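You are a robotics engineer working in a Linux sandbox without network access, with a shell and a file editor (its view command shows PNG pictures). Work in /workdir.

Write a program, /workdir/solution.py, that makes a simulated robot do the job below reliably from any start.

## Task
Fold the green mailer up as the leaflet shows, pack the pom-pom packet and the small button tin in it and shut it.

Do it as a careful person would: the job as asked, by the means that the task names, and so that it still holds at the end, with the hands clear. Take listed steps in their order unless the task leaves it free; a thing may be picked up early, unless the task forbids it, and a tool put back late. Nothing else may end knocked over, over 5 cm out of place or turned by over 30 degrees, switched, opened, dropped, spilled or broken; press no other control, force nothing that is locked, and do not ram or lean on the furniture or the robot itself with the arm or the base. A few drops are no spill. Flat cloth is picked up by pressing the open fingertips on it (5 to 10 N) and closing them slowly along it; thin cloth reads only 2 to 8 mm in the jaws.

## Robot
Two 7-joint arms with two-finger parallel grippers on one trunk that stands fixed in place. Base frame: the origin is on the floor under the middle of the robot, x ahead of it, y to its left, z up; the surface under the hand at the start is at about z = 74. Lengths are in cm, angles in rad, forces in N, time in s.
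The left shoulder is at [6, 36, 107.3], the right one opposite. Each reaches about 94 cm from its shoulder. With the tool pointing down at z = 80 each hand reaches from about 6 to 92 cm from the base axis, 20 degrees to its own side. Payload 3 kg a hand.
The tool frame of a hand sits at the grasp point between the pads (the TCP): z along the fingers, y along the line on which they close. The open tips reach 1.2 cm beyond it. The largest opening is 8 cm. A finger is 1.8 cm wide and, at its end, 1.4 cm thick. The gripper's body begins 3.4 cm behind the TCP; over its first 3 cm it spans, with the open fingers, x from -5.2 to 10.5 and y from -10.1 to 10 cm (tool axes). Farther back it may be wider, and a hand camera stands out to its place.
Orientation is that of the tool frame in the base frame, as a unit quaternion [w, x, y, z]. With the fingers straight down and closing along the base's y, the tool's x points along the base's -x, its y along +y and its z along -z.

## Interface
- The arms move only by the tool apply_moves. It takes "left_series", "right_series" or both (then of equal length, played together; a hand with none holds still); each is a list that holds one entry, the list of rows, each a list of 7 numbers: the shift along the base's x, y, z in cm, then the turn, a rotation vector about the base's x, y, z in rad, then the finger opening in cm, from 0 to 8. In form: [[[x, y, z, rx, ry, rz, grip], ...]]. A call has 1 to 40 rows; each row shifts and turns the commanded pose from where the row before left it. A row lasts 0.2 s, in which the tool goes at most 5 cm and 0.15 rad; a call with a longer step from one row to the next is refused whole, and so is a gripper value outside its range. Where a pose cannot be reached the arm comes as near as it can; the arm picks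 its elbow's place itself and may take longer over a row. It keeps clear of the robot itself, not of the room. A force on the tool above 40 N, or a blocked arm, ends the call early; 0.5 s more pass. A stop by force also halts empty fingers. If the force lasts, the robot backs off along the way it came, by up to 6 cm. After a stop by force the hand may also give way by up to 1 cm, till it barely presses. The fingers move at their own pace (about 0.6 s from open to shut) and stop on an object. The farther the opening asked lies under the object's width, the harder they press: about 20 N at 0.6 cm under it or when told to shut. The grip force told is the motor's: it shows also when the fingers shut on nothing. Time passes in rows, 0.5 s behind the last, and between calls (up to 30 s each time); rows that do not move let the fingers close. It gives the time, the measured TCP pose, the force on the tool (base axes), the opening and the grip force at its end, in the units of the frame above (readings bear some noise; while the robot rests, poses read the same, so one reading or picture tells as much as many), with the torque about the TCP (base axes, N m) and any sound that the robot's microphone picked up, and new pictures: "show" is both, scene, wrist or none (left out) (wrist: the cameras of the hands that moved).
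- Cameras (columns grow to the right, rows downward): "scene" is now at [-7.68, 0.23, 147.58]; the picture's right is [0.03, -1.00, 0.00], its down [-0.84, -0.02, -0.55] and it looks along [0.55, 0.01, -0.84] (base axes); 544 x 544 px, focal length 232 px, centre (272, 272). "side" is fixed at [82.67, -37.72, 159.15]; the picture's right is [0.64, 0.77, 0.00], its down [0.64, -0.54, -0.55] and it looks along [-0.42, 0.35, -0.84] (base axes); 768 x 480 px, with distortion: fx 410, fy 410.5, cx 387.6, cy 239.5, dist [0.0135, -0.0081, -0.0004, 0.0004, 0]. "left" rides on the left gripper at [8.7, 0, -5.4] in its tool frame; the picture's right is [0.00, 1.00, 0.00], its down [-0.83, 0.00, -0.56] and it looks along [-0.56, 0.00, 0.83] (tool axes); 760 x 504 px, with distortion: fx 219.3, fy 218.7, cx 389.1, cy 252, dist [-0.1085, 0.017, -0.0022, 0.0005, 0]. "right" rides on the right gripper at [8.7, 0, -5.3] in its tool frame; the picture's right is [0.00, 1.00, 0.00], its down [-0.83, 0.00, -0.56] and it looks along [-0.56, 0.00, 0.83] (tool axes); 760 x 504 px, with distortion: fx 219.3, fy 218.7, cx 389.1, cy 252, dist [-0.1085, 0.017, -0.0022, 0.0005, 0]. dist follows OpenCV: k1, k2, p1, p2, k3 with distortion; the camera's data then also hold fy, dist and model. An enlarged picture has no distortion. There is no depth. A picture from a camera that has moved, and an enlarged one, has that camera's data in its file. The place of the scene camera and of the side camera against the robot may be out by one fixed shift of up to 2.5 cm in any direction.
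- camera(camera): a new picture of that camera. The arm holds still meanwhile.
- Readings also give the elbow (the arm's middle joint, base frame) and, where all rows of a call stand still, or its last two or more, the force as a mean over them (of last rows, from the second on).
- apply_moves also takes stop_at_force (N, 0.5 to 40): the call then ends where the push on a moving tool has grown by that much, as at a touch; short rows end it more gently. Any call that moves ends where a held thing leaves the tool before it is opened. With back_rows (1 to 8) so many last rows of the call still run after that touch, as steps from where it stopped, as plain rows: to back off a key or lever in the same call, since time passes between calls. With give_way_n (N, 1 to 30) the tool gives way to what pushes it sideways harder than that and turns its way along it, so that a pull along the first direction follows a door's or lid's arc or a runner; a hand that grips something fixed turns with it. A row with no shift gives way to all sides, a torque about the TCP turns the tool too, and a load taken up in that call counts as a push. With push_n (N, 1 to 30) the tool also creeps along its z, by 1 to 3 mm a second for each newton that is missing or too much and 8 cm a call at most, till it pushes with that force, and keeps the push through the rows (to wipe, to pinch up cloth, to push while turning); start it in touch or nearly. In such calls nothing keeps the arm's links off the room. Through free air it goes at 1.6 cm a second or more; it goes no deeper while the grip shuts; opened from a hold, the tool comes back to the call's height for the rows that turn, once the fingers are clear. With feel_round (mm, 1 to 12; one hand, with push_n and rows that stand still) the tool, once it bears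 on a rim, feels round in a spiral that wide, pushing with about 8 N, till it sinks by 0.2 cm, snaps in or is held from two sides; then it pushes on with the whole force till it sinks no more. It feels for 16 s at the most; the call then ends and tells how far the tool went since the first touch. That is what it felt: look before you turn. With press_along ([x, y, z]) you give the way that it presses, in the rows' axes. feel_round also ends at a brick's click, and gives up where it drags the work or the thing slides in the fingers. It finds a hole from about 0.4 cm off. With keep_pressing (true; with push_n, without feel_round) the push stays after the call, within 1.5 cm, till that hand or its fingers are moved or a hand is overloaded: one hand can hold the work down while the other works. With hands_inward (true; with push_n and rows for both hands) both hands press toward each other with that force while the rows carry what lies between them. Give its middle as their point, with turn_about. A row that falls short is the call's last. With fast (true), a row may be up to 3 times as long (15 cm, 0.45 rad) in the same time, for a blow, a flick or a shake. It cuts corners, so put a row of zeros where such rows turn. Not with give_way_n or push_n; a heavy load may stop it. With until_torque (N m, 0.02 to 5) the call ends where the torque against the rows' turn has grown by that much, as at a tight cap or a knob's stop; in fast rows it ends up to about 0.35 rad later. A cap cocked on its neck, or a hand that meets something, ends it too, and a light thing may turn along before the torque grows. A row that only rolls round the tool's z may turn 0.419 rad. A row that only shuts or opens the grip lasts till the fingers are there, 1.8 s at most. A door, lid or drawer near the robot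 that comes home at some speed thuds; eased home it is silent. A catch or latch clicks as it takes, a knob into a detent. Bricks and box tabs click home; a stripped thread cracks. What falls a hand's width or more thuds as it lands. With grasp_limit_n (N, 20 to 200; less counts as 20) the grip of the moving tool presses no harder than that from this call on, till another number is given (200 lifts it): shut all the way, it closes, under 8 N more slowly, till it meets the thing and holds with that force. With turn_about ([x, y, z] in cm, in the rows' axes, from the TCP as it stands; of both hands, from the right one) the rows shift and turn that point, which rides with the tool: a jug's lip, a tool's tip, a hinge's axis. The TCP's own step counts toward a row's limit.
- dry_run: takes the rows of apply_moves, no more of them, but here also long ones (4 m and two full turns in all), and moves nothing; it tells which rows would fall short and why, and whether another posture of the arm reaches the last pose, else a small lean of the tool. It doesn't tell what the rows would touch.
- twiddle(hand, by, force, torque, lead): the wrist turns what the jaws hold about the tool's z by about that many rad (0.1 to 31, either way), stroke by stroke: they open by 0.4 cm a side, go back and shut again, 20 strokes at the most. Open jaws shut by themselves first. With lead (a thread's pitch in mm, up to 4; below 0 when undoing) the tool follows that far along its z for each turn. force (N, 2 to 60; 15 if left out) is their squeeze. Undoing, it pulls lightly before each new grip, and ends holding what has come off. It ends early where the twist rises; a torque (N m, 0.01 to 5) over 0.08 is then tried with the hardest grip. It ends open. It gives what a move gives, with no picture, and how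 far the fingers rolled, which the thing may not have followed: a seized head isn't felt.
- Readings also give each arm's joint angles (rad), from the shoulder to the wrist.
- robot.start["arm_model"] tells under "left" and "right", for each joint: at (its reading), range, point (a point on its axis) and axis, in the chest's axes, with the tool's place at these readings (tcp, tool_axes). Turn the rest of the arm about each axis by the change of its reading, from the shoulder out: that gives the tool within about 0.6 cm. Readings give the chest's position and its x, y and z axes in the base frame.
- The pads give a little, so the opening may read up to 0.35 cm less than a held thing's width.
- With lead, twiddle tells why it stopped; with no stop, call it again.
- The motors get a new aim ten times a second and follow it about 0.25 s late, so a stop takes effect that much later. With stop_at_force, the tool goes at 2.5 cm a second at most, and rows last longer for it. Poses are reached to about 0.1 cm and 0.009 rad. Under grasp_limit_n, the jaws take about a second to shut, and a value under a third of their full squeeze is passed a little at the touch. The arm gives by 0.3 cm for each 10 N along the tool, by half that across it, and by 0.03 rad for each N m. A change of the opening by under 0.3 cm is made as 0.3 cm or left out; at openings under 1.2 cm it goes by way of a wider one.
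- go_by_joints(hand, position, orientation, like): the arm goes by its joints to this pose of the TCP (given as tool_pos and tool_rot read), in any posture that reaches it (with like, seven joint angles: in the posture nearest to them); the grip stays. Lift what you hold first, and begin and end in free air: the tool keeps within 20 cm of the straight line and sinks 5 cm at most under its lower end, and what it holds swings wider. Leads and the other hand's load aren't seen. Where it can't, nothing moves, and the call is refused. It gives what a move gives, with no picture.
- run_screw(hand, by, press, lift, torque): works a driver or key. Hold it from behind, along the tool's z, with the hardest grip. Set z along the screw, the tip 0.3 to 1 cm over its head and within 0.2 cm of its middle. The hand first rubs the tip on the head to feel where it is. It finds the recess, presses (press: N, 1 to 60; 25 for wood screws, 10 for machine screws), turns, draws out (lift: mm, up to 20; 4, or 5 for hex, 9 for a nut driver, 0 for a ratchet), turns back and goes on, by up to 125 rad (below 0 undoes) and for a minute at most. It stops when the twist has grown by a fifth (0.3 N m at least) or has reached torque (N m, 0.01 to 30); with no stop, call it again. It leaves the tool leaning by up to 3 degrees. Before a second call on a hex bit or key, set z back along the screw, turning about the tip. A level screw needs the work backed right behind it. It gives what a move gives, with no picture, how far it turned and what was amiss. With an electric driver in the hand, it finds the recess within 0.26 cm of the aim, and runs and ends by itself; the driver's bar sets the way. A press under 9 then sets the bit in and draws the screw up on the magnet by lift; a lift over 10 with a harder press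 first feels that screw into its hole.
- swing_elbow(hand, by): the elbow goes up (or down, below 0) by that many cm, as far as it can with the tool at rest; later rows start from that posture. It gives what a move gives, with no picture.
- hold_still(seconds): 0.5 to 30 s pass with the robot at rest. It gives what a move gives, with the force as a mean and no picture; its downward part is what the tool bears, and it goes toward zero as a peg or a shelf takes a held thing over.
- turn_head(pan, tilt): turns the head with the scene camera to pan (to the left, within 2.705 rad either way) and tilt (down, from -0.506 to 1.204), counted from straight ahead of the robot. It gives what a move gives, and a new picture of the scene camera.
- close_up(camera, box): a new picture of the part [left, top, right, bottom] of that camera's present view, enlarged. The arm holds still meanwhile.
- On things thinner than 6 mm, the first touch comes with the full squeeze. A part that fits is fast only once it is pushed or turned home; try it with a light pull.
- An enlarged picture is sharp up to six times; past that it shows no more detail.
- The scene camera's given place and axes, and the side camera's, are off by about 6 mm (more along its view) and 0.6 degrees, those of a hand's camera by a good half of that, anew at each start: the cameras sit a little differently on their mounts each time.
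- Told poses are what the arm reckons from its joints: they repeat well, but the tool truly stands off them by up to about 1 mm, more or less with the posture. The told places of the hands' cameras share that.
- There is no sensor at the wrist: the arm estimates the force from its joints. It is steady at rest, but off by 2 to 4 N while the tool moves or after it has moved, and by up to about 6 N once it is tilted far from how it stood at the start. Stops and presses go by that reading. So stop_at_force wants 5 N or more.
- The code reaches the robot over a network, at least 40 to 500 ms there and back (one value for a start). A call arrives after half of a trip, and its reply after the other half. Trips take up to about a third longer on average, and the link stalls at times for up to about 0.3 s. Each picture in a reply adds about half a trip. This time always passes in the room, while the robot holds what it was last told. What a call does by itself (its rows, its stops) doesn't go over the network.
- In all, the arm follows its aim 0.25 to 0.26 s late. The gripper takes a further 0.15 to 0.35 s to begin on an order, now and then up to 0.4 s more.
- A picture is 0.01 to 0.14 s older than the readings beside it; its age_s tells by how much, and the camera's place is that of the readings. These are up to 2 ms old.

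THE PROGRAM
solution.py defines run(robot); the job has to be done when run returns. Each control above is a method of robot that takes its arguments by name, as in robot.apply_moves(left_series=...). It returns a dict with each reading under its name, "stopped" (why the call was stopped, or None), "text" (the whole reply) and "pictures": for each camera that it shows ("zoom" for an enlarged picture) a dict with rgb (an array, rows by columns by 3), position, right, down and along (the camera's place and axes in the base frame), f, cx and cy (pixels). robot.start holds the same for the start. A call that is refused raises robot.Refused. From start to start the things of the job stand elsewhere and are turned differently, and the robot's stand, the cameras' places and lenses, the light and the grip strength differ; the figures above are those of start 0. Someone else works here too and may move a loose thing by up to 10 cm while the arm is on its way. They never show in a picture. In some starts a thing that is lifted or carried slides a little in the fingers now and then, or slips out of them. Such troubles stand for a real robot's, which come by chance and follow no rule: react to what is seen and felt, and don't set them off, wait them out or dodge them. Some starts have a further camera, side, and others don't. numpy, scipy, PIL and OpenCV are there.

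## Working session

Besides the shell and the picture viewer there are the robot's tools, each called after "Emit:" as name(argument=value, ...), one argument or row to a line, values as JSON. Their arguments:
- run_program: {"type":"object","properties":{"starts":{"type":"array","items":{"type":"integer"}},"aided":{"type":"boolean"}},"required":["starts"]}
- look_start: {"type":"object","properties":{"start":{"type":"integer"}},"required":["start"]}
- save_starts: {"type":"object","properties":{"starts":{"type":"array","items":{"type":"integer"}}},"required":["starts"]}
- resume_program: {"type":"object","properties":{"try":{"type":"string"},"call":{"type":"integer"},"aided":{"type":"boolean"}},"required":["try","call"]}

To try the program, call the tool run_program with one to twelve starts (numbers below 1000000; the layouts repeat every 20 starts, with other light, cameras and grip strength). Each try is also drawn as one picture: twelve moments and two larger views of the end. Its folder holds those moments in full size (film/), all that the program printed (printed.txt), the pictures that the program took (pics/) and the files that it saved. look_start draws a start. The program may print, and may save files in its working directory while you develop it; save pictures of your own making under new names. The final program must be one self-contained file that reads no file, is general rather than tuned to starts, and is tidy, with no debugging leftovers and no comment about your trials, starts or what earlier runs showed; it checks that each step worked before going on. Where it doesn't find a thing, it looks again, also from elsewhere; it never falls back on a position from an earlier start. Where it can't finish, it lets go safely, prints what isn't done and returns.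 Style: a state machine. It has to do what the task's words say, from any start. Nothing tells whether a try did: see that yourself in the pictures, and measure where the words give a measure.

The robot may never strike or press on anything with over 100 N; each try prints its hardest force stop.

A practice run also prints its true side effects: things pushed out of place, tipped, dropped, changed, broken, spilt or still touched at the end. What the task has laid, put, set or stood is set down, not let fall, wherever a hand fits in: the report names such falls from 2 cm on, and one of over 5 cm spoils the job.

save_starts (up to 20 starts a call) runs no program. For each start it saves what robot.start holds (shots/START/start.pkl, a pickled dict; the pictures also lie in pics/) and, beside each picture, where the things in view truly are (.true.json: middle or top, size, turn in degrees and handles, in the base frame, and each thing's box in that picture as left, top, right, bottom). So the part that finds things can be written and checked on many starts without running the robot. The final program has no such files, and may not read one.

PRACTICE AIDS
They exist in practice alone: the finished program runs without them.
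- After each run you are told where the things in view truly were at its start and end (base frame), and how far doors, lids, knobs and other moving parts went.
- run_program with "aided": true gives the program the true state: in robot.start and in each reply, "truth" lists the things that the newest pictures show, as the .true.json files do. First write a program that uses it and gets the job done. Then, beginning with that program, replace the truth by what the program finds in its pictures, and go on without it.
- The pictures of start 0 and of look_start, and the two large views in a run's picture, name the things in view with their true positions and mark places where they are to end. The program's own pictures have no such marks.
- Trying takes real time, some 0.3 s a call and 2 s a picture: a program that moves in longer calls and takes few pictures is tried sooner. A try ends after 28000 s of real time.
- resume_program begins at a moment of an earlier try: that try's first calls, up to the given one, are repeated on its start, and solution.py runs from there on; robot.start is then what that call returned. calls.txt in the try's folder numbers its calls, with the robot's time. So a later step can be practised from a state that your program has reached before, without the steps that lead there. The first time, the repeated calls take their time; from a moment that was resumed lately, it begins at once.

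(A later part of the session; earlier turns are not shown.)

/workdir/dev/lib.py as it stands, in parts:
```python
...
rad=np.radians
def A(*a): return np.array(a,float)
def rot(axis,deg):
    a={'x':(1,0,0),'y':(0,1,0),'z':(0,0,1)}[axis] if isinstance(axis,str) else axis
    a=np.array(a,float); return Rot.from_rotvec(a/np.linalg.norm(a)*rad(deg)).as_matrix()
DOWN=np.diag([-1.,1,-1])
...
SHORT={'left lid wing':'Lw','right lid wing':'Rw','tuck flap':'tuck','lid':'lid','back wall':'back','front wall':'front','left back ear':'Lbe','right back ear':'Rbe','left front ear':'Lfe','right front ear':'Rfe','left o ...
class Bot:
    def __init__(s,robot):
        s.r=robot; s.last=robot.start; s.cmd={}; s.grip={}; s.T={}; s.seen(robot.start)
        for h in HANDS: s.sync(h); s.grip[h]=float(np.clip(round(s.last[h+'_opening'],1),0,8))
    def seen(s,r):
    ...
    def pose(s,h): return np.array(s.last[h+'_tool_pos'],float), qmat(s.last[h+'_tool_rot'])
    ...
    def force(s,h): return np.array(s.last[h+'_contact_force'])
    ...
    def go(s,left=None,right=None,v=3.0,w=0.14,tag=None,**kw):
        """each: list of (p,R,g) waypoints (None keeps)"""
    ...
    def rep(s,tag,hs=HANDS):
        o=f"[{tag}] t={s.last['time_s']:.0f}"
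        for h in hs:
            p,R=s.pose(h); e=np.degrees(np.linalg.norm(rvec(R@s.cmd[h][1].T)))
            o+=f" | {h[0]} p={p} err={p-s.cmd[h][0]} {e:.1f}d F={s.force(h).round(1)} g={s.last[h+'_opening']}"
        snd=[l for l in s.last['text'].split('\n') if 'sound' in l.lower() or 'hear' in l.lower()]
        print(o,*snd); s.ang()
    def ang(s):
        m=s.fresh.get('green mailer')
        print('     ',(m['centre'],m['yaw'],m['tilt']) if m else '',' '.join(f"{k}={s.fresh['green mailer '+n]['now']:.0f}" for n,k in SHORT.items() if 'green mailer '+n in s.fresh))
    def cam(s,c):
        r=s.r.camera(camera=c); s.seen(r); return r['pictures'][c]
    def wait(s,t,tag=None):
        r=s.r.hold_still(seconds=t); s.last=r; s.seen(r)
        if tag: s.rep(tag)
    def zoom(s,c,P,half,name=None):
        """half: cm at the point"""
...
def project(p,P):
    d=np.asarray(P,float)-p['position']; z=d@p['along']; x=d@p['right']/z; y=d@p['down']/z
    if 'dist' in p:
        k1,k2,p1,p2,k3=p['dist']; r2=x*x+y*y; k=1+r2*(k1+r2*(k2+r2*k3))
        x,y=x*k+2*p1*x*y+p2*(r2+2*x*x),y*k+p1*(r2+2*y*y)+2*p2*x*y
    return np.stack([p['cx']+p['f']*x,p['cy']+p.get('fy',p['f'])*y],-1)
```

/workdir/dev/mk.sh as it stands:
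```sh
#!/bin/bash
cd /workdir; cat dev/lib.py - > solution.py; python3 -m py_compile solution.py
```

View /tmp/rect.png

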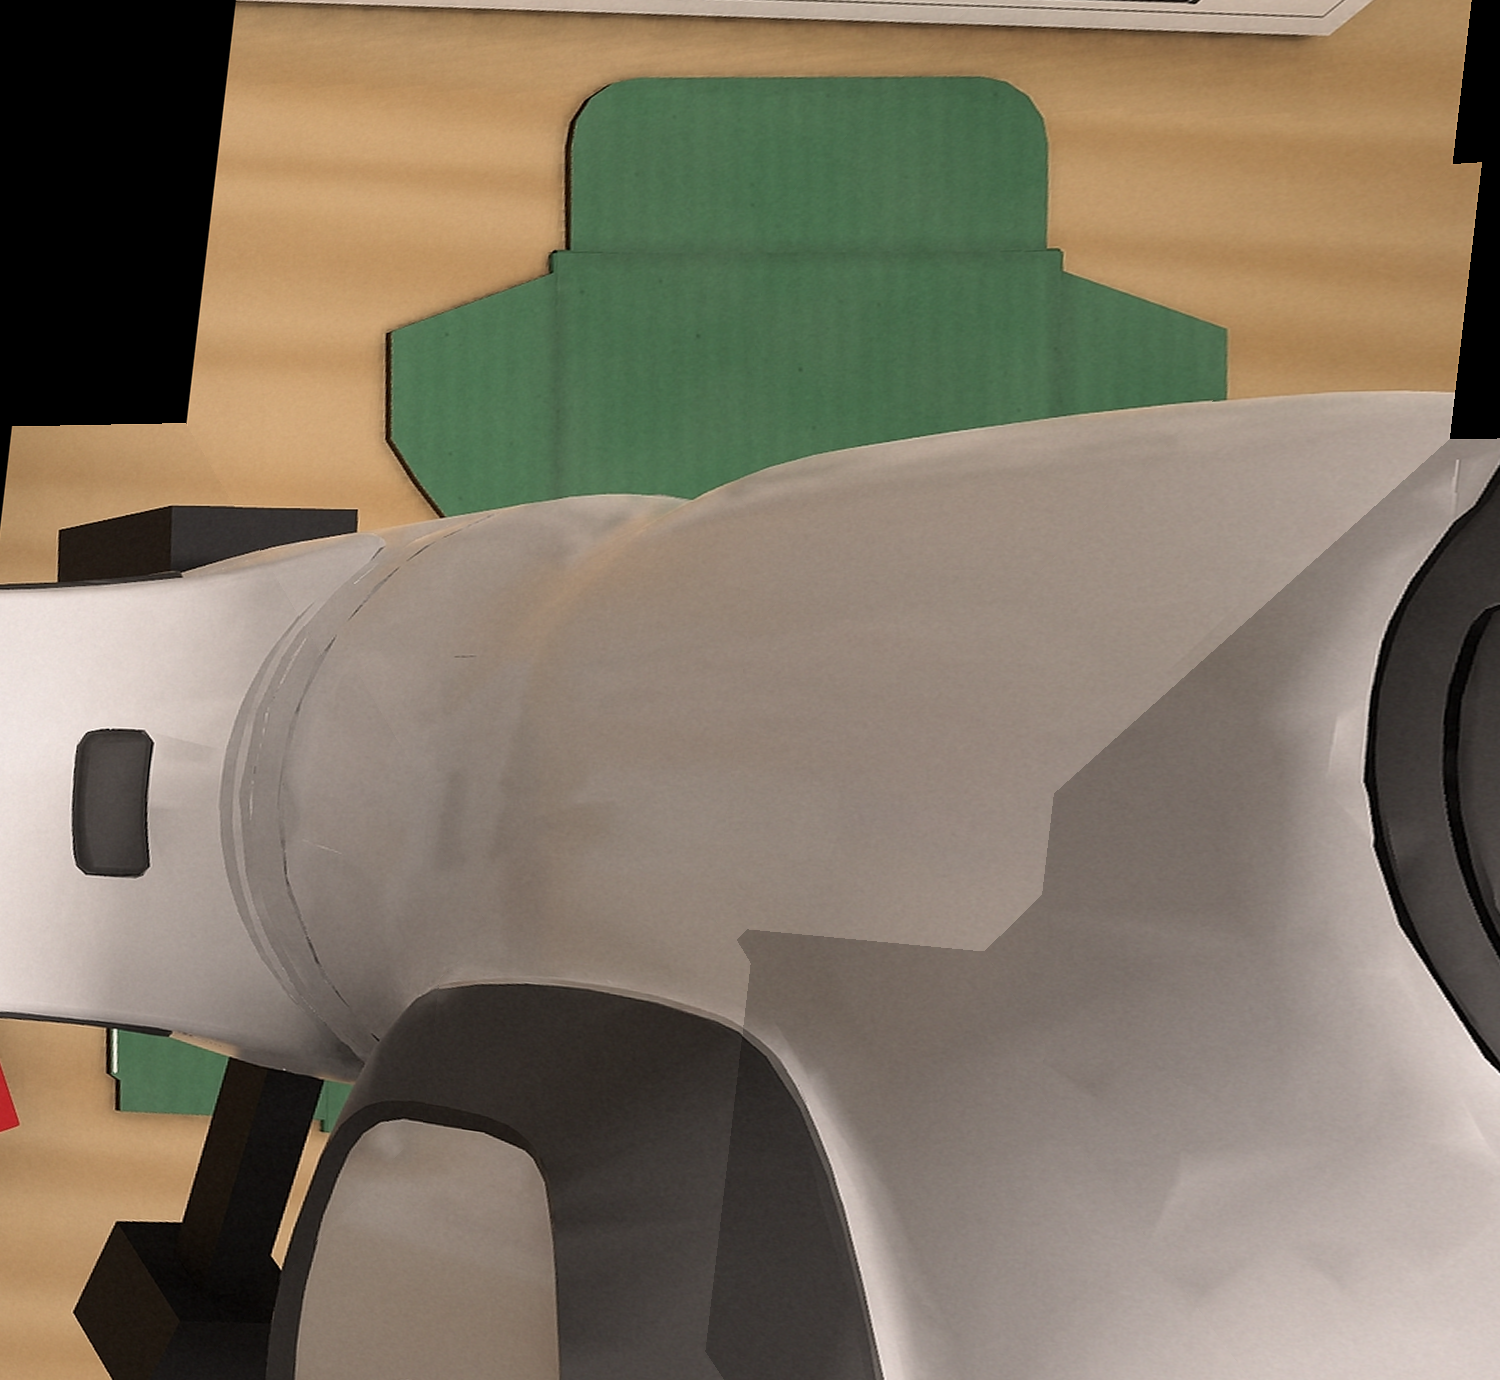

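```bash
cd /workdir; python3 - <<'E'
import json,glob,cv2,numpy as np,sys
sys.path.insert(0,'/workdir/dev'); from lib import *
f=sorted(glob.glob('/workdir/runs/002*/pics/*zoom.png'))[-4:]
S=25; xs=np.arange(32,-14,-1/S); ys=np.arange(25,-25,-1/S)
X,Y=np.meshgrid(xs,ys,indexing='ij'); a=np.radians(1.45)
P=np.stack([45.9+X*np.cos(a)-Y*np.sin(a),-4.6+X*np.sin(a)+Y*np.cos(a),X*0+74.3],-1)
out=np.zeros(X.shape+(3,),np.uint8); best=np.full(X.shape,1e9)
for i,x in enumerate(f):
    p={k:(np.array(v) if isinstance(v,list) else v) for k,v in json.load(open(x[:-3]+'json')).items()}; im=cv2.imread(x)
    uv=project(p,P).astype(np.float32); w=cv2.remap(im,uv[...,0],uv[...,1],cv2.INTER_CUBIC)
    d=np.maximum(abs(uv[...,0]/272-1),abs(uv[...,1]/272-1)); m=(d<0.99); out[m]=w[m]
cv2.imwrite('/tmp/rect.png',out)
g=out.astype(int); m=((g[...,1]-g[...,2])>15).astype(np.uint8)
cs,h=cv2.findContours(m,cv2.RETR_CCOMP,cv2.CHAIN_APPROX_NONE)
for c in cs:
    if cv2.contourArea(c)<200: continue
    q=cv2.approxPolyDP(c,1.8,True)[:,0]
    print([(round(float(xs[v]),2),round(float(ys[u]),2)) for u,v in q])
E
```

```text
[(30.0, -6.64), (30.16, -5.84), (30.04, 5.08), (29.84, 6.24), (29.28, 7.04), (28.56, 7.48), (27.88, 7.6), (24.36, 7.56), (24.2, 7.72), (24.12, 8.12), (23.48, 8.2), (21.52, 13.48), (18.08, 13.48), (17.2, 13.0), (15.44, 11.68), (14.48, 10.72), (13.88, 9.84), (13.44, 8.76), (13.36, 8.16), (13.16, 8.08), (13.0, 8.8), (12.76, 8.96), (12.56, 11.6), (11.16, 14.04), (7.36, 14.04), (6.92, 13.6), (7.0, 11.48), (6.96, 10.04), (6.84, 9.92), (6.68, 15.28), (6.6, 15.52), (6.2, 15.6), (5.88, 22.24), (4.92, 22.28), (4.68, 22.52), (4.56, 22.4), (2.96, 22.4), (2.92, 22.56), (2.4, 22.24), (-1.12, 22.24), (-1.44, 22.52), (-1.44, 22.36), (-2.56, 22.32), (-3.12, 22.36), (-3.2, 22.48), (-3.52, 22.2), (-4.32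, 22.2), (-4.4, 22.12), (-4.64, 15.56), (-5.12, 15.36), (-5.04, 9.76), (-4.92, 9.24), (-5.0, 8.8), (-5.08, 8.72), (-5.24, 8.8), (-5.16, 10.68), (-5.24, 13.52), (-5.72, 13.92), (-9.44, 13.88), (-10.88, 11.36), (-11.04, 8.76), (-11.28, 8.64), (-11.16, 0.68), (-10.6, 0.44), (-10.16, 0.0), (-10.04, -0.6), (-10.2, -1.12), (-10.56, -1.48), (-11.12, -1.68), (-11.08, -9.64), (-10.84, -9.84), (-10.64, -12.44), (-9.28, -14.8), (-9.04, -14.92), (-5.4, -14.88), (-5.0, -14.56), (-4.92, -13.16), (-5.04, -9.72), (-4.96, -9.64), (-4.8, -9.72), (-4.68, -10.0), (-4.84, -11.0), (-4.76, -16.36), (-4.32, -16.48), (-3.88, -23.16), (-3.04, -23.16), (-2.64, -23.44), (-2.68, -23.36), (-2.52, -23.28), (-0.96, -23.28), (-0.88, -23.4), (-0.68, -23.16), (3.0, -23.12), (3.36, -23.4), (3.52, -23.24), (5.08, -23.24), (5.2, -23.32), (5.36, -23.12), (6.36, -23.04), (6.56, -16.36), (7.0, -16.2), (7.0, -14.48), (7.08, -14.32), (7.0, -11.52), (7.08, -11.24), (7.24, -11.88), (7.24, -14.4), (7.44, -14.64), (7.76, -14.8), (11.4, -14.76), (12.84, -12.28), (12.96, -9.56), (13.2, -9.44), (13.28, -8.8), (13.48, -8.72), (13.68, -9.56), (14.0, -10.28), (14.72, -11.36), (15.64, -12.28), (17.04, -13.32), (18.28, -14.0), (21.76, -14.04), (22.08, -13.4), (23.68, -8.68), (24.36, -8.56), (24.4, -8.16), (24.6, -8.04), (28.04, -8.04), (28.64, -7.92), (29.36, -7.52)]
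[(-0.92, 8.2), (-1.16, 8.08), (-3.32, 8.08), (-3.4, 8.48), (-3.24, 8.64), (-1.12, 8.64), (-0.92, 8.56)]
[(-0.72, -9.12), (-0.72, -9.4), (-0.96, -9.52), (-3.12, -9.52), (-3.2, -9.4), (-3.2, -9.08), (-3.04, -8.96), (-0.96, -8.96)]
[(5.12, 8.56), (5.12, 8.24), (4.84, 8.12), (2.72, 8.12), (2.64, 8.24), (2.64, 8.56), (2.8, 8.68), (4.92, 8.68)]
[(5.32, -9.08), (5.32, -9.32), (5.2, -9.44), (2.96, -9.48), (2.84, -9.36), (2.84, -9.0), (2.96, -8.92), (5.08, -8.92)]
[(6.88, -9.56), (7.08, -9.56), (7.16, -9.68), (7.16, -11.16), (7.08, -11.24), (7.04, -10.48), (6.76, -9.92)]
```

View /tmp/rect.png

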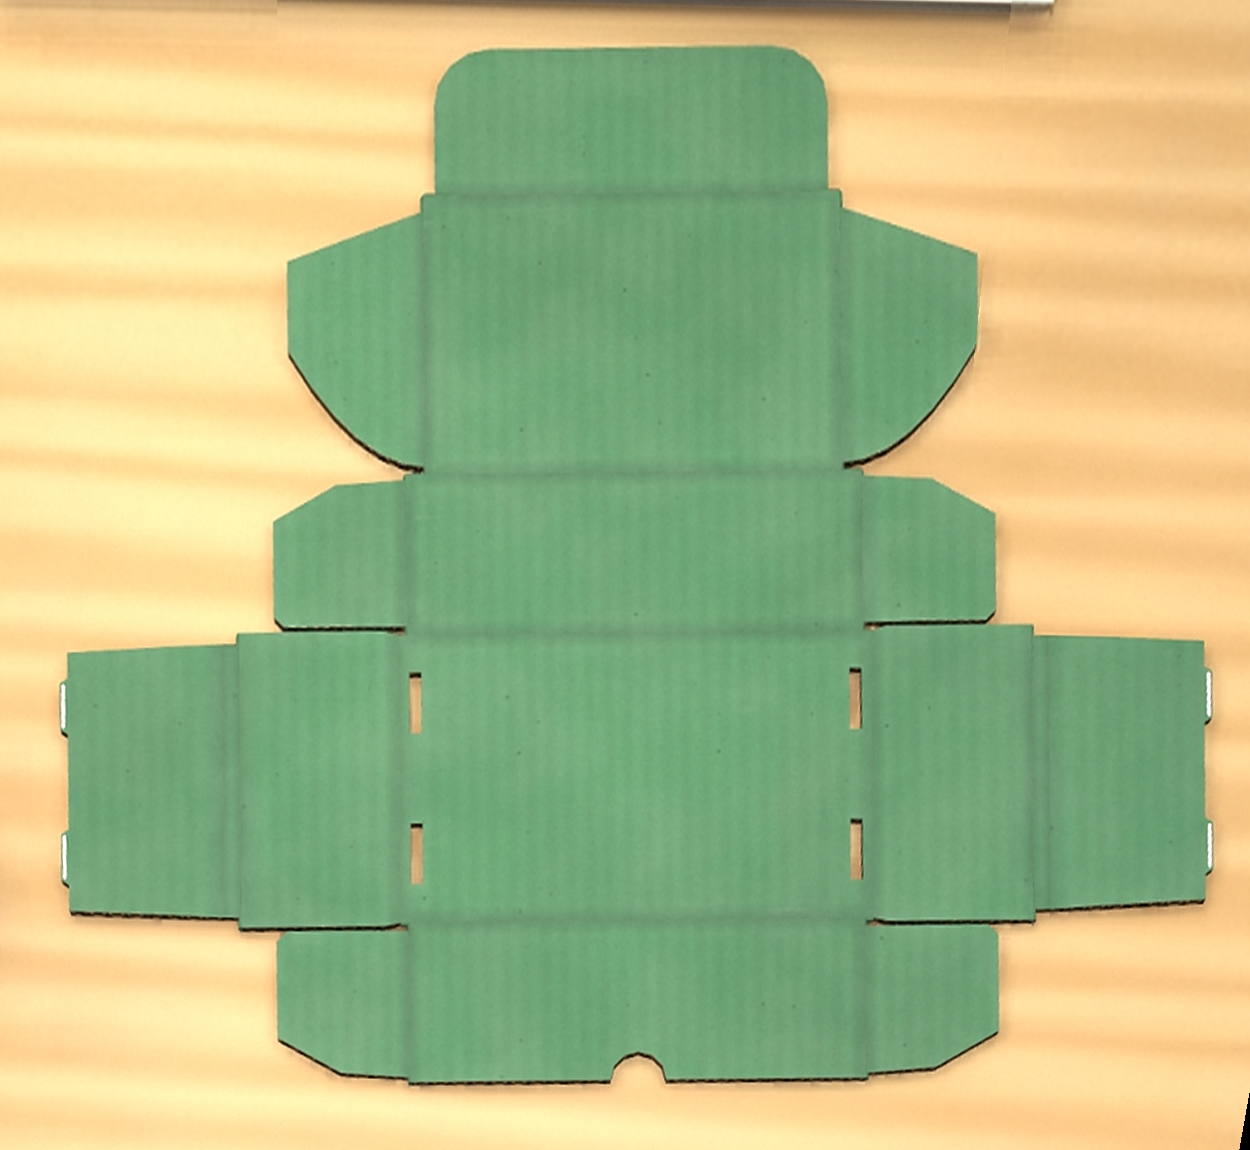

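```bash
cd /workdir; cat >> dev/lib.py <<'E'
class Frame:
    def __init__(s,x,y,deg,z=74.0): s.o=A(x,y,z); s.R=rot('z',deg); s.deg=deg
    def p(s,*a): return s.o+s.R@np.array(a[0] if len(a)==1 else a,float)
    def loc(s,p): return s.R.T@(np.array(p)-s.o)
    def at(s,pt,R,tip=(0,0,1.2),g=None):
        """pose that puts the tool point tip at pt (frame coords), R in frame coords"""
        R=s.R@R; return (s.p(pt)-R@np.array(tip,float),R,g)
def truth_frame(b):
    m=b.T['green mailer']; P=[];Q=[]
    return Frame(m['centre'][0],m['centre'][1],m['yaw']+90)
E
dev/mk.sh <<'E'
def run(robot):
    b=Bot(robot); M=Frame(45.9,-4.6,1.45)
    RH=rot('y',20)@DOWN
    b.go(left=M.at((3.5,6,6),RH,g=0),right=M.at((-15,-5,6),DOWN,g=0),tag='a')
    b.go(right=M.at((-15,-5,1),DOWN))
    b.go(right=M.at((-15,-5,-0.6),DOWN),v=0.15,stop_at_force=5,tag='touch')
    b.wait(0.5,'w')
    b.go(right=M.at((-14,-5,0.08),DOWN),tag='up')
    b.go(left=M.at((3.5,6,0.25),RH),v=1,tag='hold')
    b.wait(0.5,'w')
    for x in (-12.3,-12.0,-11.9,-11.8,-11.7):
        b.go(right=M.at((x,-5,0.08),DOWN,tip=(-0.9,0,1.2)),v=0.3,tag=f'x{x}')
    L=6.05
    for a in (5,10,15,20,30,40,50):
        b.go(right=M.at((-5.65-L*np.cos(rad(a)),-5,0.08+L*np.sin(rad(a))),DOWN,tip=(-0.9,0,1.2)),v=0.3,tag=f'a{a}')
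    b.zoom('scene',M.p(-8,-3,3),12)
E
```

```text
(no output)
```

Emit:
run_program(
  starts=[17],
  aided=true,
)

```text
start 17: the program ran to its end; ended at 23 s after 21 calls; force stops 0; side effects: kit mailer is still touched; picture: runs/004_start17/film.png
truly, at the start (base frame, cm): green mailer middle [45.9, -4.6, 74.1], turned -89.0 degrees; pom-pom packet middle [43.1, 25.4, 74.9], turned 20.0 degrees; green mailer inside top [46.3, -4.6, 74.3], turned -89.0 degrees; small button tin middle [46.8, -37.0, 74.9], turned -46.0 degrees; green mailer left lid wing middle [63.1, 6.3, 74.1], turned to 0.0 degrees (shut 90.0, open 0.0); green mailer left back ear middle [54.3, 7.1, 74.1], turned to 0.0 degrees (shut 90.0, open 0.0); green mailer left inner wall middle [45.4, 14.8, 74.1], turned to 0.0 degrees (shut 90.0, open 0.0); green mailer left wall top middle [45.5, 11.4, 74.1], turned to 0.0 degrees (shut 90.0, open 0.0); mailer leaflet middle [86.0, 0.5, 87.3], turned -91.0 degrees; green mailer left outer wall middle [45.6, 7.9, 74.1], turned to -0.0 degrees (shut 90.0, open 0.0); green mailer right inner wall middle [46.4, -24.0, 74.1], turned to 0.0 degrees (shut 90.0, open 0.0); end board middle [50.5, 45.3, 79.1], turned -90.0 degrees; green mailer right wall top middle [46.3, -20.6, 74.1], turned to 0.0 degrees (shut 90.0, open 0.0); green mailer lid middle [63.3, -4.2, 74.1], turned to -0.0 degrees (shut 90.0, open 0.0); green mailer tuck flap middle [71.6, -4.0, 74.1], turned to -0.0 degrees (shut 90.0, open 0.0); green mailer right outer wall middle [46.2, -17.1, 74.1], turned to -0.0 degrees (shut 90.0, open 0.0)
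truly, at the end (base frame, cm): green mailer middle [46.0, -4.7, 74.1], turned -88.0 degrees; pom-pom packet middle [43.1, 25.4, 74.9], turned 20.0 degrees; green mailer inside top [46.4, -4.7, 74.3], turned -88.0 degrees; small button tin middle [46.8, -37.0, 74.9], turned -46.0 degrees; green mailer left back ear middle [54.3, 7.1, 74.2], turned to 0.0 degrees (shut 90.0, open 0.0); green mailer front wall middle [37.3, -5.0, 74.2], turned to 0.5 degrees (shut 90.0, open 0.0); green mailer left outer wall middle [45.6, 7.8, 74.2], turned to 0.0 degrees (shut 90.0, open 0.0); green mailer back wall middle [54.8, -4.4, 74.1], turned to 0.0 degrees (shut 90.0, open 0.0); green mailer right front ear middle [37.8, -16.5, 74.2], turned to 0.0 degrees (shut 90.0, open 0.0); green mailer left wall top middle [45.5, 11.3, 74.2], turned to -0.0 degrees (shut 90.0, open 0.0); green mailer left front ear middle [37.0, 6.5, 74.2], turned to 0.0 degrees (shut 90.0, open 0.0); green mailer left inner wall middle [45.4, 14.7, 74.2], turned to -0.0 degrees (shut 90.0, open 0.0); green mailer left lid wing middle [63.1, 6.4, 74.2], turned to 0.0 degrees (shut 90.0, open 0.0); green mailer right outer wall middle [46.5, -17.2, 74.2], turned to 0.0 degrees (shut 90.0, open 0.0); green mailer lid middle [63.5, -4.1, 74.2], turned to -0.0 degrees (shut 90.0, open 0.0); green mailer right wall top middle [46.6, -20.7, 74.2], turned to -0.0 degrees (shut 90.0, open 0.0)
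truly, parts that move: green mailer left lid wing turns from 90 (shut) to 0 (open) degrees: 0 at the start, 0 to 0 on the way, 0 at the end; green mailer left back ear turns from 90 (shut) to 0 (open) degrees: 0 at the start, 0 to 0 on the way, 0 at the end; green mailer left inner wall turns from 90 (shut) to 0 (open) degrees: 0 at the start, 0 to 0 on the way, -0 at the end; green mailer left wall top turns from 90 (shut) to 0 (open) degrees: 0 at the start, 0 to 0 on the way, -0 at the end; green mailer left outer wall turns from 90 (shut) to 0 (open) degrees: -0 at the start, -0 to -0 on the way, 0 at the end; green mailer right inner wall turns from 90 (shut) to 0 (open) degrees: 0 at the start, 0 to 0 on the way, 0 at the end; green mailer right wall top turns from 90 (shut) to 0 (open) degrees: 0 at the start, 0 to 0 on the way, -0 at the end; green mailer lid turns from 90 (shut) to 0 (open) degrees: -0 at the start, -0 to -0 on the way, -0 at the end
89.0, 0) Lw=0 lid=-0 back=0 front=0 Lbe=0 Lfe=0 Rfe=-0 Lo=0 Ro=0 Lt=-0 Rt=-0 Li=-0
[x-12.3] t=12 | r p=[32.81 -9.92 75.25] err=[-0.02  0.01 -0.03] 0.2d F=[-0.2  1.   0.5] g=0.0
      ([45.9, -4.6, 74.1], -89.0, 0) Lw=0 lid=-0 back=0 front=0 Lbe=0 Lfe=0 Rfe=-0 Lo=0 Ro=0 Lt=-0 Rt=-0 Li=-0
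[x-12.0] t=13 | r p=[33.06 -9.93 75.27] err=[-0.07 -0.01 -0.01] 0.2d F=[-1.1  0.4  0.4] g=0.0
      ([45.9, -4.6, 74.1], -89.0, 0) Lw=0 lid=-0 back=0 front=0 Lbe=0 Lfe=0 Rfe=-0 Lo=0 Ro=0 Lt=-0 Rt=-0 Li=-0
[x-11.9] t=14 | r p=[33.18 -9.91 75.28] err=[-0.05  0.01  0.  ] 0.2d F=[-0.4 -0.3 -0.4] g=0.0
      ([45.9, -4.6, 74.1], -89.0, 0) Lw=0 lid=-0 back=0 front=0 Lbe=0 Lfe=0 Rfe=-0 Lo=0 Ro=0 Lt=-0 Rt=-0 Li=-0
[x-11.8] t=14 | r p=[33.23 -9.92 75.28] err=[-0.1 -0.   0. ] 0.2d F=[-1.6 -0.5 -0.2] g=0.0
      ([45.9, -4.7, 74.1], -88.0, 0) Lw=0 lid=-0 back=0 front=-0 Lbe=0 Lfe=0 Rfe=0 Lo=0 Ro=0 Lt=-0 Rt=-0 Li=-0
[x-11.7] t=15 | r p=[33.28 -9.95 75.3 ] err=[-0.15 -0.03  0.02] 0.2d F=[-3.5 -1.3  0.1] g=0.0
      ([46.0, -4.7, 74.1], -88.0, 0) Lw=0 lid=-0 back=0 front=-0 Lbe=0 Lfe=0 Rfe=0 Lo=0 Ro=-0 Lt=-0 Rt=-0 Li=-0
[a5] t=16 | r p=[33.44 -9.93 75.76] err=[-0.01 -0.01 -0.05] 0.3d F=[0.  0.4 0.2] g=0.0
      ([46.0, -4.7, 74.1], -88.0, 0) Lw=0 lid=-0 back=0 front=0 Lbe=0 Lfe=0 Rfe=0 Lo=0 Ro=0 Lt=-0 Rt=-0 Li=-0
[a10] t=17 | r p=[33.49 -9.91 76.33] err=[-0.03  0.   -0.  ] 0.3d F=[-1.   1.4 -0.6] g=0.0
      ([46.0, -4.7, 74.1], -88.0, 0) Lw=0 lid=-0 back=0 front=0 Lbe=0 Lfe=0 Rfe=0 Lo=0 Ro=0 Lt=-0 Rt=-0 Li=-0
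[a15] t=18 | r p=[33.57 -9.88 76.84] err=[-0.07  0.03 -0.01] 0.2d F=[0.  0.  0.5] g=0.0
      ([46.0, -4.7, 74.1], -88.0, 0) Lw=0 lid=-0 back=0 front=0 Lbe=0 Lfe=0 Rfe=0 Lo=0 Ro=0 Lt=-0 Rt=-0 Li=-0
[a20] t=19 | r p=[33.78 -9.93 77.35] err=[-0.02 -0.02  0.  ] 0.2d F=[ 0.  -0.7 -0.3] g=0.0
      ([46.0, -4.7, 74.1], -88.0, 0) Lw=0 lid=-0 back=0 front=0 Lbe=0 Lfe=0 Rfe=0 Lo=0 Ro=0 Lt=-0 Rt=-0 Li=-0
[a30] t=20 | r p=[34.21 -9.93 78.28] err=[-0.03 -0.03 -0.03] 0.2d F=[0.2 1.2 0. ] g=0.0
      ([46.0, -4.7, 74.1], -88.0, 0) Lw=0 lid=-0 back=0 front=0 Lbe=0 Lfe=0 Rfe=0 Lo=0 Ro=0 Lt=-0 Rt=-0 Li=-0
[a40] t=22 | r p=[34.8  -9.93 79.15] err=[-0.05 -0.05 -0.02] 0.2d F=[ 1.1  0.3 -1.3] g=0.0
      ([46.0, -4.7, 74.1], -88.0, 0) Lw=0 lid=-0 back=0 front=0 Lbe=0 Lfe=0 Rfe=0 Lo=0 Ro=0 Lt=-0 Rt=-0 Li=-0
[a50] t=23 | r p=[35.55 -9.89 79.94] err=[-0.04 -0.03  0.03] 0.2d F=[1.3 0.4 0.9] g=0.0
      ([46.0, -4.7, 74.1], -88.0, 0) Lw=0 lid=-0 back=0 front=0 Lbe=0 Lfe=0 Rfe=0 Lo=0 Ro=0 Lt=-0 Rt=-0 Li=-0
```

```bash
cd /workdir; grep '^\[' runs/004*/printed.txt | head -7; python3 - <<'E'
import re
s=open('/workdir/dev/lib.py').read()
s=s.replace("def A(*a)","LOG=open('log.txt','w')\ndef print(*a): LOG.write(' '.join(map(str,a))+'\\n'); LOG.flush()\ndef A(*a)")
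s=s.replace("""        print(o,*snd); s.ang()
    def ang(s):
        m=s.fresh.get('green mailer')
        print('     ',(m['centre'],m['yaw'],m['tilt']) if m else '',' '.join(f"{k}={s.fresh['green mailer '+n]['now']:.0f}" for n,k in SHORT.items() if 'green mailer '+n in s.fresh))
""","""        print(o,*snd,s.angs())
    def angs(s):
        m=s.fresh.get('green mailer'); o=f"|| {m['centre']} {m['yaw']:.0f} {m['tilt']} " if m else '|| '
        return o+' '.join(f"{k}={s.fresh['green mailer '+n]['now']:.0f}" for n,k in SHORT.items() if 'green mailer '+n in s.fresh and (abs(s.fresh['green mailer '+n]['now'])>0.7 or k in s.watch))
    watch=()
    def ang(s): print(s.angs())
""")
s=s.replace("""o+=f" | {h[0]} p={p} err={p-s.cmd[h][0]} {e:.1f}d F={s.force(h).round(1)} g={s.last[h+'_opening']}\"""","""d=p-s.cmd[h][0]; o+=f" |{h[0]} "+(f"ERR={d} {e:.0f}d " if np.linalg.norm(d)>0.25 or e>1.5 else "")+"F=%.0f,%.0f,%.0f"%tuple(s.force(h))+(f" g={s.last[h+'_opening']}" if abs(s.last[h+'_opening']-s.grip[h])>0.12 else "")""")
open('/workdir/dev/lib.py','w').write(s)
E
sed -i "s#from lib import \*#from lib import *#" dev/*.py
dev/mk.sh <<'E'
def run(robot):
    b=Bot(robot); M=Frame(45.9,-4.6,1.45); b.watch=('front',)
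    RH=rot('y',20)@DOWN
    b.go(left=M.at((3.5,3,3),RH,g=0),right=M.at((-15,-4,6),DOWN,g=0),tag='a')
    b.go(left=M.at((3.5,3,0.7),RH))
    b.go(left=M.at((3.5,3,-0.7),RH),v=0.15,stop_at_force=6,tag='hold')
    print(M.loc(b.pose('left')[0]+b.pose('left')[1][:,2]*1.2))
    b.go(left=(b.cmd['left'][0]-A(0,0,0.45),None),v=0.2,tag='hold2')
    b.wait(0.5,'w')
    for name,R,tip in (('xface',DOWN,(-0.9,0,1.2)),('xface tilt',rot('y',-6)@DOWN,(-0.9,0,1.2))):
        b.go(right=[M.at((-14,-4,2),R,tip=tip),M.at((-13,-4,0.05),R,tip=tip)],tag=name)
        b.go(right=M.at((-11.0,-4,0.05),R,tip=tip),v=0.1,stop_at_force=7,tag='push')
        q=M.loc(b.pose('right')[0]+b.pose('right')[1]@np.array(tip)); print(q)
        L=-5.65-q[0]-0.12
        for a in (3,6,10,20,30,40):
            b.go(right=M.at((-5.65-L*np.cos(rad(a)),-4,0.05+L*np.sin(rad(a))),R,tip=tip),v=0.2,tag=f'a{a}')
        b.zoom('scene',M.p(-8,-3,3),12)
        b.go(right=M.at((-15,-4,5),R,tip=tip),tag='back')
E
```

```text
[a] t=3 | l p=[49.72  1.5  81.12] err=[ 0.06  0.   -0.01] 0.3d F=[ 0.1 -1.1  1.8] g=0.0 | r p=[ 30.94 -10.04  81.32] err=[-0.09 -0.06  0.12] 0.2d F=[-0.1  1.  -0.4] g=0.0
[touch] t=6 | r p=[ 31.04 -10.03  75.23] err=[0. 0. 0.] 0.0d F=[-0.3 -0.4 -0.2] g=0.0
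[w] t=8 | l p=[49.72  1.5  81.12] err=[ 0.06  0.   -0.01] 0.3d F=[-0.9 -1.5  1.5] g=0.0 | r p=[ 31.04 -10.03  75.22] err=[ 0.    0.   -0.01] 0.1d F=[-0.3 -0.4 -0.1] g=0.0
[up] t=8 | r p=[32.01 -9.93 75.22] err=[-0.02  0.02 -0.06] 0.2d F=[0.2 0.9 0.9] g=0.0
[hold] t=10 | l p=[49.77  1.49 75.73] err=[ 0.11 -0.01  0.35] 0.3d F=[-3.3  1.6 10.6] g=0.0
[w] t=11 | l p=[49.77  1.49 75.73] err=[ 0.11 -0.01  0.35] 0.3d F=[-3.5  1.6 11.2] g=0.0 | r p=[32.   -9.94 75.23] err=[-0.03  0.01 -0.05] 0.3d F=[0.  0.5 1.1] g=0.0
[x-12.3] t=12 | r p=[32.81 -9.92 75.25] err=[-0.02  0.01 -0.03] 0.2d F=[-0.2  1.   0.5] g=0.0
```

Emit:
run_program(
  starts=[17],
  aided=true,
)

```text
start 17: the program ran to its end; ended at 35 s after 26 calls; force stops 1, the hardest at 40 N; side effects: none; picture: runs/005_start17/film.png
truly, at the start (base frame, cm): green mailer middle [45.9, -4.6, 74.1], turned -89.0 degrees; pom-pom packet middle [43.1, 25.4, 74.9], turned 20.0 degrees; green mailer inside top [46.3, -4.6, 74.3], turned -89.0 degrees; small button tin middle [46.8, -37.0, 74.9], turned -46.0 degrees; green mailer left lid wing middle [63.1, 6.3, 74.1], turned to 0.0 degrees (shut 90.0, open 0.0); green mailer left back ear middle [54.3, 7.1, 74.1], turned to 0.0 degrees (shut 90.0, open 0.0); green mailer left inner wall middle [45.4, 14.8, 74.1], turned to 0.0 degrees (shut 90.0, open 0.0); green mailer left wall top middle [45.5, 11.4, 74.1], turned to 0.0 degrees (shut 90.0, open 0.0); mailer leaflet middle [86.0, 0.5, 87.3], turned -91.0 degrees; green mailer left outer wall middle [45.6, 7.9, 74.1], turned to -0.0 degrees (shut 90.0, open 0.0); green mailer right inner wall middle [46.4, -24.0, 74.1], turned to 0.0 degrees (shut 90.0, open 0.0); end board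 middle [50.5, 45.3, 79.1], turned -90.0 degrees; green mailer right wall top middle [46.3, -20.6, 74.1], turned to 0.0 degrees (shut 90.0, open 0.0); green mailer lid middle [63.3, -4.2, 74.1], turned to -0.0 degrees (shut 90.0, open 0.0); green mailer tuck flap middle [71.6, -4.0, 74.1], turned to -0.0 degrees (shut 90.0, open 0.0); green mailer right outer wall middle [46.2, -17.1, 74.1], turned to -0.0 degrees (shut 90.0, open 0.0)
truly, at the end (base frame, cm): green mailer middle [46.2, -4.7, 74.2], turned -88.0 degrees; pom-pom packet middle [43.1, 25.4, 74.9], turned 20.0 degrees; green mailer inside top [46.6, -4.6, 74.3], turned -88.0 degrees; small button tin middle [46.8, -37.0, 74.9], turned -46.0 degrees; green mailer back wall middle [55.0, -4.4, 74.2], turned to 0.0 degrees (shut 90.0, open 0.0); green mailer left back ear middle [54.5, 7.1, 74.2], turned to 0.0 degrees (shut 90.0, open 0.0); green mailer left outer wall middle [45.8, 7.8, 74.2], turned to 0.0 degrees (shut 90.0, open 0.0); green mailer front wall middle [37.4, -4.9, 74.2], turned to 0.0 degrees (shut 90.0, open 0.0); green mailer right front ear middle [37.8, -16.4, 74.2], turned to 0.0 degrees (shut 90.0, open 0.0); green mailer left wall top middle [45.7, 11.3, 74.2], turned to -0.0 degrees (shut 90.0, open 0.0); green mailer lid middle [63.6, -4.1, 74.2], turned to -0.0 degrees (shut 90.0, open 0.0); green mailer left front ear middle [37.2, 6.6, 74.2], turned to 0.0 degrees (shut 90.0, open 0.0); green mailer right back ear middle [55.2, -15.9, 74.2], turned to 0.0 degrees (shut 90.0, open 0.0); green mailer left lid wing middle [63.3, 6.4, 74.2], turned to 0.0 degrees (shut 90.0, open 0.0); green mailer right outer wall middle [46.5, -17.2, 74.2], turned to 0.0 degrees (shut 90.0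, open 0.0); green mailer left inner wall middle [45.6, 14.7, 74.2], turned to -0.0 degrees (shut 90.0, open 0.0)
truly, parts that move: green mailer left lid wing turns from 90 (shut) to 0 (open) degrees: 0 at the start, 0 to 0 on the way, 0 at the end; green mailer left back ear turns from 90 (shut) to 0 (open) degrees: 0 at the start, 0 to 0 on the way, 0 at the end; green mailer left inner wall turns from 90 (shut) to 0 (open) degrees: 0 at the start, 0 to 0 on the way, -0 at the end; green mailer left wall top turns from 90 (shut) to 0 (open) degrees: 0 at the start, 0 to 0 on the way, -0 at the end; green mailer left outer wall turns from 90 (shut) to 0 (open) degrees: -0 at the start, -0 to -0 on the way, 0 at the end; green mailer right inner wall turns from 90 (shut) to 0 (open) degrees: 0 at the start, 0 to 0 on the way, 0 at the end; green mailer right wall top turns from 90 (shut) to 0 (open) degrees: 0 at the start, 0 to 0 on the way, 0 at the end; green mailer lid turns from 90 (shut) to 0 (open) degrees: -0 at the start, -0 to -0 on the way, -0 at the end
```

```bash
cd /workdir; cat > dev/log.sh <<'E'
#!/bin/bash
d=$(ls -d /workdir/runs/* | tail -1); echo $d; cat $d/log.txt
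E
chmod +x dev/log.sh; dev/log.sh
```

```text
/workdir/runs/005_start17
[a] t=3 |l F=-0,-2,1 |r F=-0,1,-0 || [45.9, -4.6, 74.1] -89 0 front=0
  STOP hold stopped in row 4 (left hand): the force on the tool changed by as much as was asked; the commanded pose now lies on the row's line, as far along as the tool got
[hold] t=5 |l F=-0,-1,3 || [45.9, -4.6, 74.1] -89 0 front=0
[3.47 3.01 0.61]
[hold2] t=7 |l ERR=[ 0.02 -0.01  0.44] 0d F=-3,1,12 || [45.9, -4.6, 74.1] -89 0 front=0
[w] t=8 |l ERR=[ 0.02 -0.01  0.44] 0d F=-3,1,12 |r F=-0,1,-0 || [45.9, -4.6, 74.1] -89 0 front=-0
[xface] t=9 |r F=2,1,1 || [45.9, -4.7, 74.1] -89 0 front=0
  STOP push stopped in row 15 (right hand): the force on the tool changed by as much as was asked; the commanded pose now lies on the row's line, as far along as the tool got
[push] t=12 |r F=-1,1,1 || [46.0, -4.7, 74.2] -88 0 front=-0
[-11.83  -4.04   0.13]
[a3] t=13 |r F=-0,0,1 || [46.1, -4.7, 74.1] -88 0 front=0
[a6] t=14 |r F=-0,0,-1 || [46.1, -4.7, 74.1] -88 0 front=0
[a10] t=16 |r F=-0,1,1 || [46.1, -4.7, 74.1] -88 0 front=0
[a20] t=17 |r F=-0,1,-2 || [46.1, -4.7, 74.1] -88 0 front=0
[a30] t=19 |r F=-0,-0,-0 || [46.1, -4.7, 74.1] -88 0 front=0
[a40] t=21 |r F=0,0,0 || [46.1, -4.7, 74.1] -88 0 front=0
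[back] t=22 |r F=1,0,-1 || [46.1, -4.7, 74.1] -88 0 front=0
  STOP xface tilt stopped in row 3 (right hand): the force on the tool passed its limit at 40 N (the readings are from after the stop); the commanded pose is now the measured one
[xface tilt] t=23 |r F=-2,1,1 g=0.94 || [46.2, -4.7, 74.1] -88 0 front=0
  STOP push stopped in row 8 (right hand): the force on the tool changed by as much as was asked; the commanded pose now lies on the row's line, as far along as the tool got
[push] t=26 |r F=0,1,-0 || [46.2, -4.7, 74.1] -88 0 front=0
[-12.56  -4.08   0.2 ]
[a3] t=26 |r F=0,2,0 || [46.2, -4.7, 74.1] -88 0 front=0
[a6] t=28 |r F=-0,0,-0 || [46.2, -4.7, 74.1] -88 0 front=0
[a10] t=29 |r F=0,-1,0 || [46.2, -4.7, 74.1] -88 0 front=0
[a20] t=30 |r F=0,1,-1 || [46.2, -4.7, 74.1] -88 0 front=0
[a30] t=32 |r F=-1,-1,0 || [46.2, -4.7, 74.1] -88 0 front=0
[a40] t=34 |r F=-1,2,-0 || [46.2, -4.7, 74.1] -88 0 front=0
[back] t=35 |r F=0,-0,-0 || [46.2, -4.7, 74.2] -88 0 front=0
```

```bash
cd /workdir; dev/mk.sh <<'E'
def run(robot):
    b=Bot(robot); M=Frame(45.9,-4.6,1.45); b.watch=('front',)
    RH=rot('y',25)@DOWN
    b.go(left=M.at((3.5,0,3),RH,g=8),right=M.at((-16,-3,6),DOWN,g=0),tag='a')
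    b.go(left=M.at((3.5,0,1.0),RH),v=1)
    b.go(left=M.at((3.5,0,0.0),RH),v=0.3,tag='hold')
    def tipat(tip): return M.loc(b.pose('right')[0]+b.pose('right')[1]@np.array(tip))
    R,tip=DOWN,(-0.9,0,1.2)
    b.go(right=M.at((-13,-3,1),R,tip=tip))
    b.go(right=M.at((-13,-3,0.08),R,tip=tip),v=0.3,tag='down')
    for x in (-12,-11.8,-11.7,-11.6,-11.5,-11.4):
        b.go(right=M.at((x,-3,0.08),R,tip=tip),v=0.2,tag=f'x{x}'); print(tipat(tip))
    L=5.75
    for a in (2,4,6,10,20,30):
        b.go(right=M.at((-5.65-L*np.cos(rad(a)),-3,0.08+L*np.sin(rad(a))),R,tip=tip),v=0.2,tag=f'a{a}'); print(tipat(tip))
    b.zoom('scene',M.p(-8,-3,3),12)
    b.go(right=M.at((-15,-3,4),R,tip=tip),tag='back')
    # pad face
    R,tip=rot('y',-5)@rot('z',90)@DOWN,(0,4,1.2)
    print(R)
    b.go(right=M.at((-19,-3,12),R,tip=tip,g=8),tag='turn')
    b.zoom('scene',M.p(-8,-3,3),25)
E
```

```text
(no output)
```

Emit:
run_program(
  starts=[17],
  aided=true,
)

```text
start 17: the program ran to its end; ended at 25 s after 22 calls; force stops 0; side effects: kit mailer is still touched; picture: runs/006_start17/film.png
truly, at the start (base frame, cm): green mailer middle [45.9, -4.6, 74.1], turned -89.0 degrees; pom-pom packet middle [43.1, 25.4, 74.9], turned 20.0 degrees; green mailer inside top [46.3, -4.6, 74.3], turned -89.0 degrees; small button tin middle [46.8, -37.0, 74.9], turned -46.0 degrees; green mailer left lid wing middle [63.1, 6.3, 74.1], turned to 0.0 degrees (shut 90.0, open 0.0); green mailer left back ear middle [54.3, 7.1, 74.1], turned to 0.0 degrees (shut 90.0, open 0.0); green mailer left inner wall middle [45.4, 14.8, 74.1], turned to 0.0 degrees (shut 90.0, open 0.0); green mailer left wall top middle [45.5, 11.4, 74.1], turned to 0.0 degrees (shut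 90.0, open 0.0); mailer leaflet middle [86.0, 0.5, 87.3], turned -91.0 degrees; green mailer left outer wall middle [45.6, 7.9, 74.1], turned to -0.0 degrees (shut 90.0, open 0.0); green mailer right inner wall middle [46.4, -24.0, 74.1], turned to 0.0 degrees (shut 90.0, open 0.0); end board middle [50.5, 45.3, 79.1], turned -90.0 degrees; green mailer right wall top middle [46.3, -20.6, 74.1], turned to 0.0 degrees (shut 90.0, open 0.0); green mailer lid middle [63.3, -4.2, 74.1], turned to -0.0 degrees (shut 90.0, open 0.0); green mailer tuck flap middle [71.6, -4.0, 74.1], turned to -0.0 degrees (shut 90.0, open 0.0); green mailer right outer wall middle [46.2, -17.1, 74.1], turned to -0.0 degrees (shut 90.0, open 0.0)
truly, at the end (base frame, cm): green mailer middle [46.2, -4.7, 74.1], turned -88.0 degrees; pom-pom packet middle [43.1, 25.4, 74.9], turned 20.0 degrees; green mailer inside top [46.6, -4.7, 74.3], turned -88.0 degrees; small button tin middle [46.8, -37.0, 74.9], turned -46.0 degrees; green mailer back wall middle [55.0, -4.4, 74.1], turned to 0.0 degrees (shut 90.0, open 0.0); green mailer left back ear middle [54.5, 7.1, 74.2], turned to 0.0 degrees (shut 90.0, open 0.0); green mailer right back ear middle [55.2, -15.9, 74.2], turned to 0.0 degrees (shut 90.0, open 0.0); green mailer front wall middle [37.4, -5.0, 74.2], turned to 0.5 degrees (shut 90.0, open 0.0); green mailer left outer wall middle [45.8, 7.8, 74.2], turned to 0.3 degrees (shut 90.0, open 0.0); green mailer right outer wall middle [46.6, -17.2, 74.2], turned to 0.0 degrees (shut 90.0, open 0.0); green mailer lid middle [63.6, -4.1, 74.2], turned to 0.0 degrees (shut 90.0, open 0.0); green mailer left wall top middle [45.6, 11.3, 74.2], turned to -0.0 degrees (shut 90.0, open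 0.0); green mailer right wall top middle [46.7, -20.7, 74.2], turned to -0.0 degrees (shut 90.0, open 0.0); green mailer left front ear middle [37.1, 6.5, 74.2], turned to 0.0 degrees (shut 90.0, open 0.0); green mailer right front ear middle [37.9, -16.5, 74.2], turned to 0.0 degrees (shut 90.0, open 0.0); green mailer left lid wing middle [63.3, 6.4, 74.2], turned to 0.0 degrees (shut 90.0, open 0.0)
truly, parts that move: green mailer left lid wing turns from 90 (shut) to 0 (open) degrees: 0 at the start, 0 to 0 on the way, 0 at the end; green mailer left back ear turns from 90 (shut) to 0 (open) degrees: 0 at the start, 0 to 0 on the way, 0 at the end; green mailer left inner wall turns from 90 (shut) to 0 (open) degrees: 0 at the start, 0 to 0 on the way, 0 at the end; green mailer left wall top turns from 90 (shut) to 0 (open) degrees: 0 at the start, 0 to 0 on the way, -0 at the end; green mailer left outer wall turns from 90 (shut) to 0 (open) degrees: -0 at the start, -0 to 0.4 on the way, 0.3 at the end; green mailer right inner wall turns from 90 (shut) to 0 (open) degrees: 0 at the start, 0 to 0 on the way, 0 at the end; green mailer right wall top turns from 90 (shut) to 0 (open) degrees: 0 at the start, 0 to 0 on the way, -0 at the end; green mailer lid turns from 90 (shut) to 0 (open) degrees: -0 at the start, -0 to -0 on the way, 0 at the end
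```

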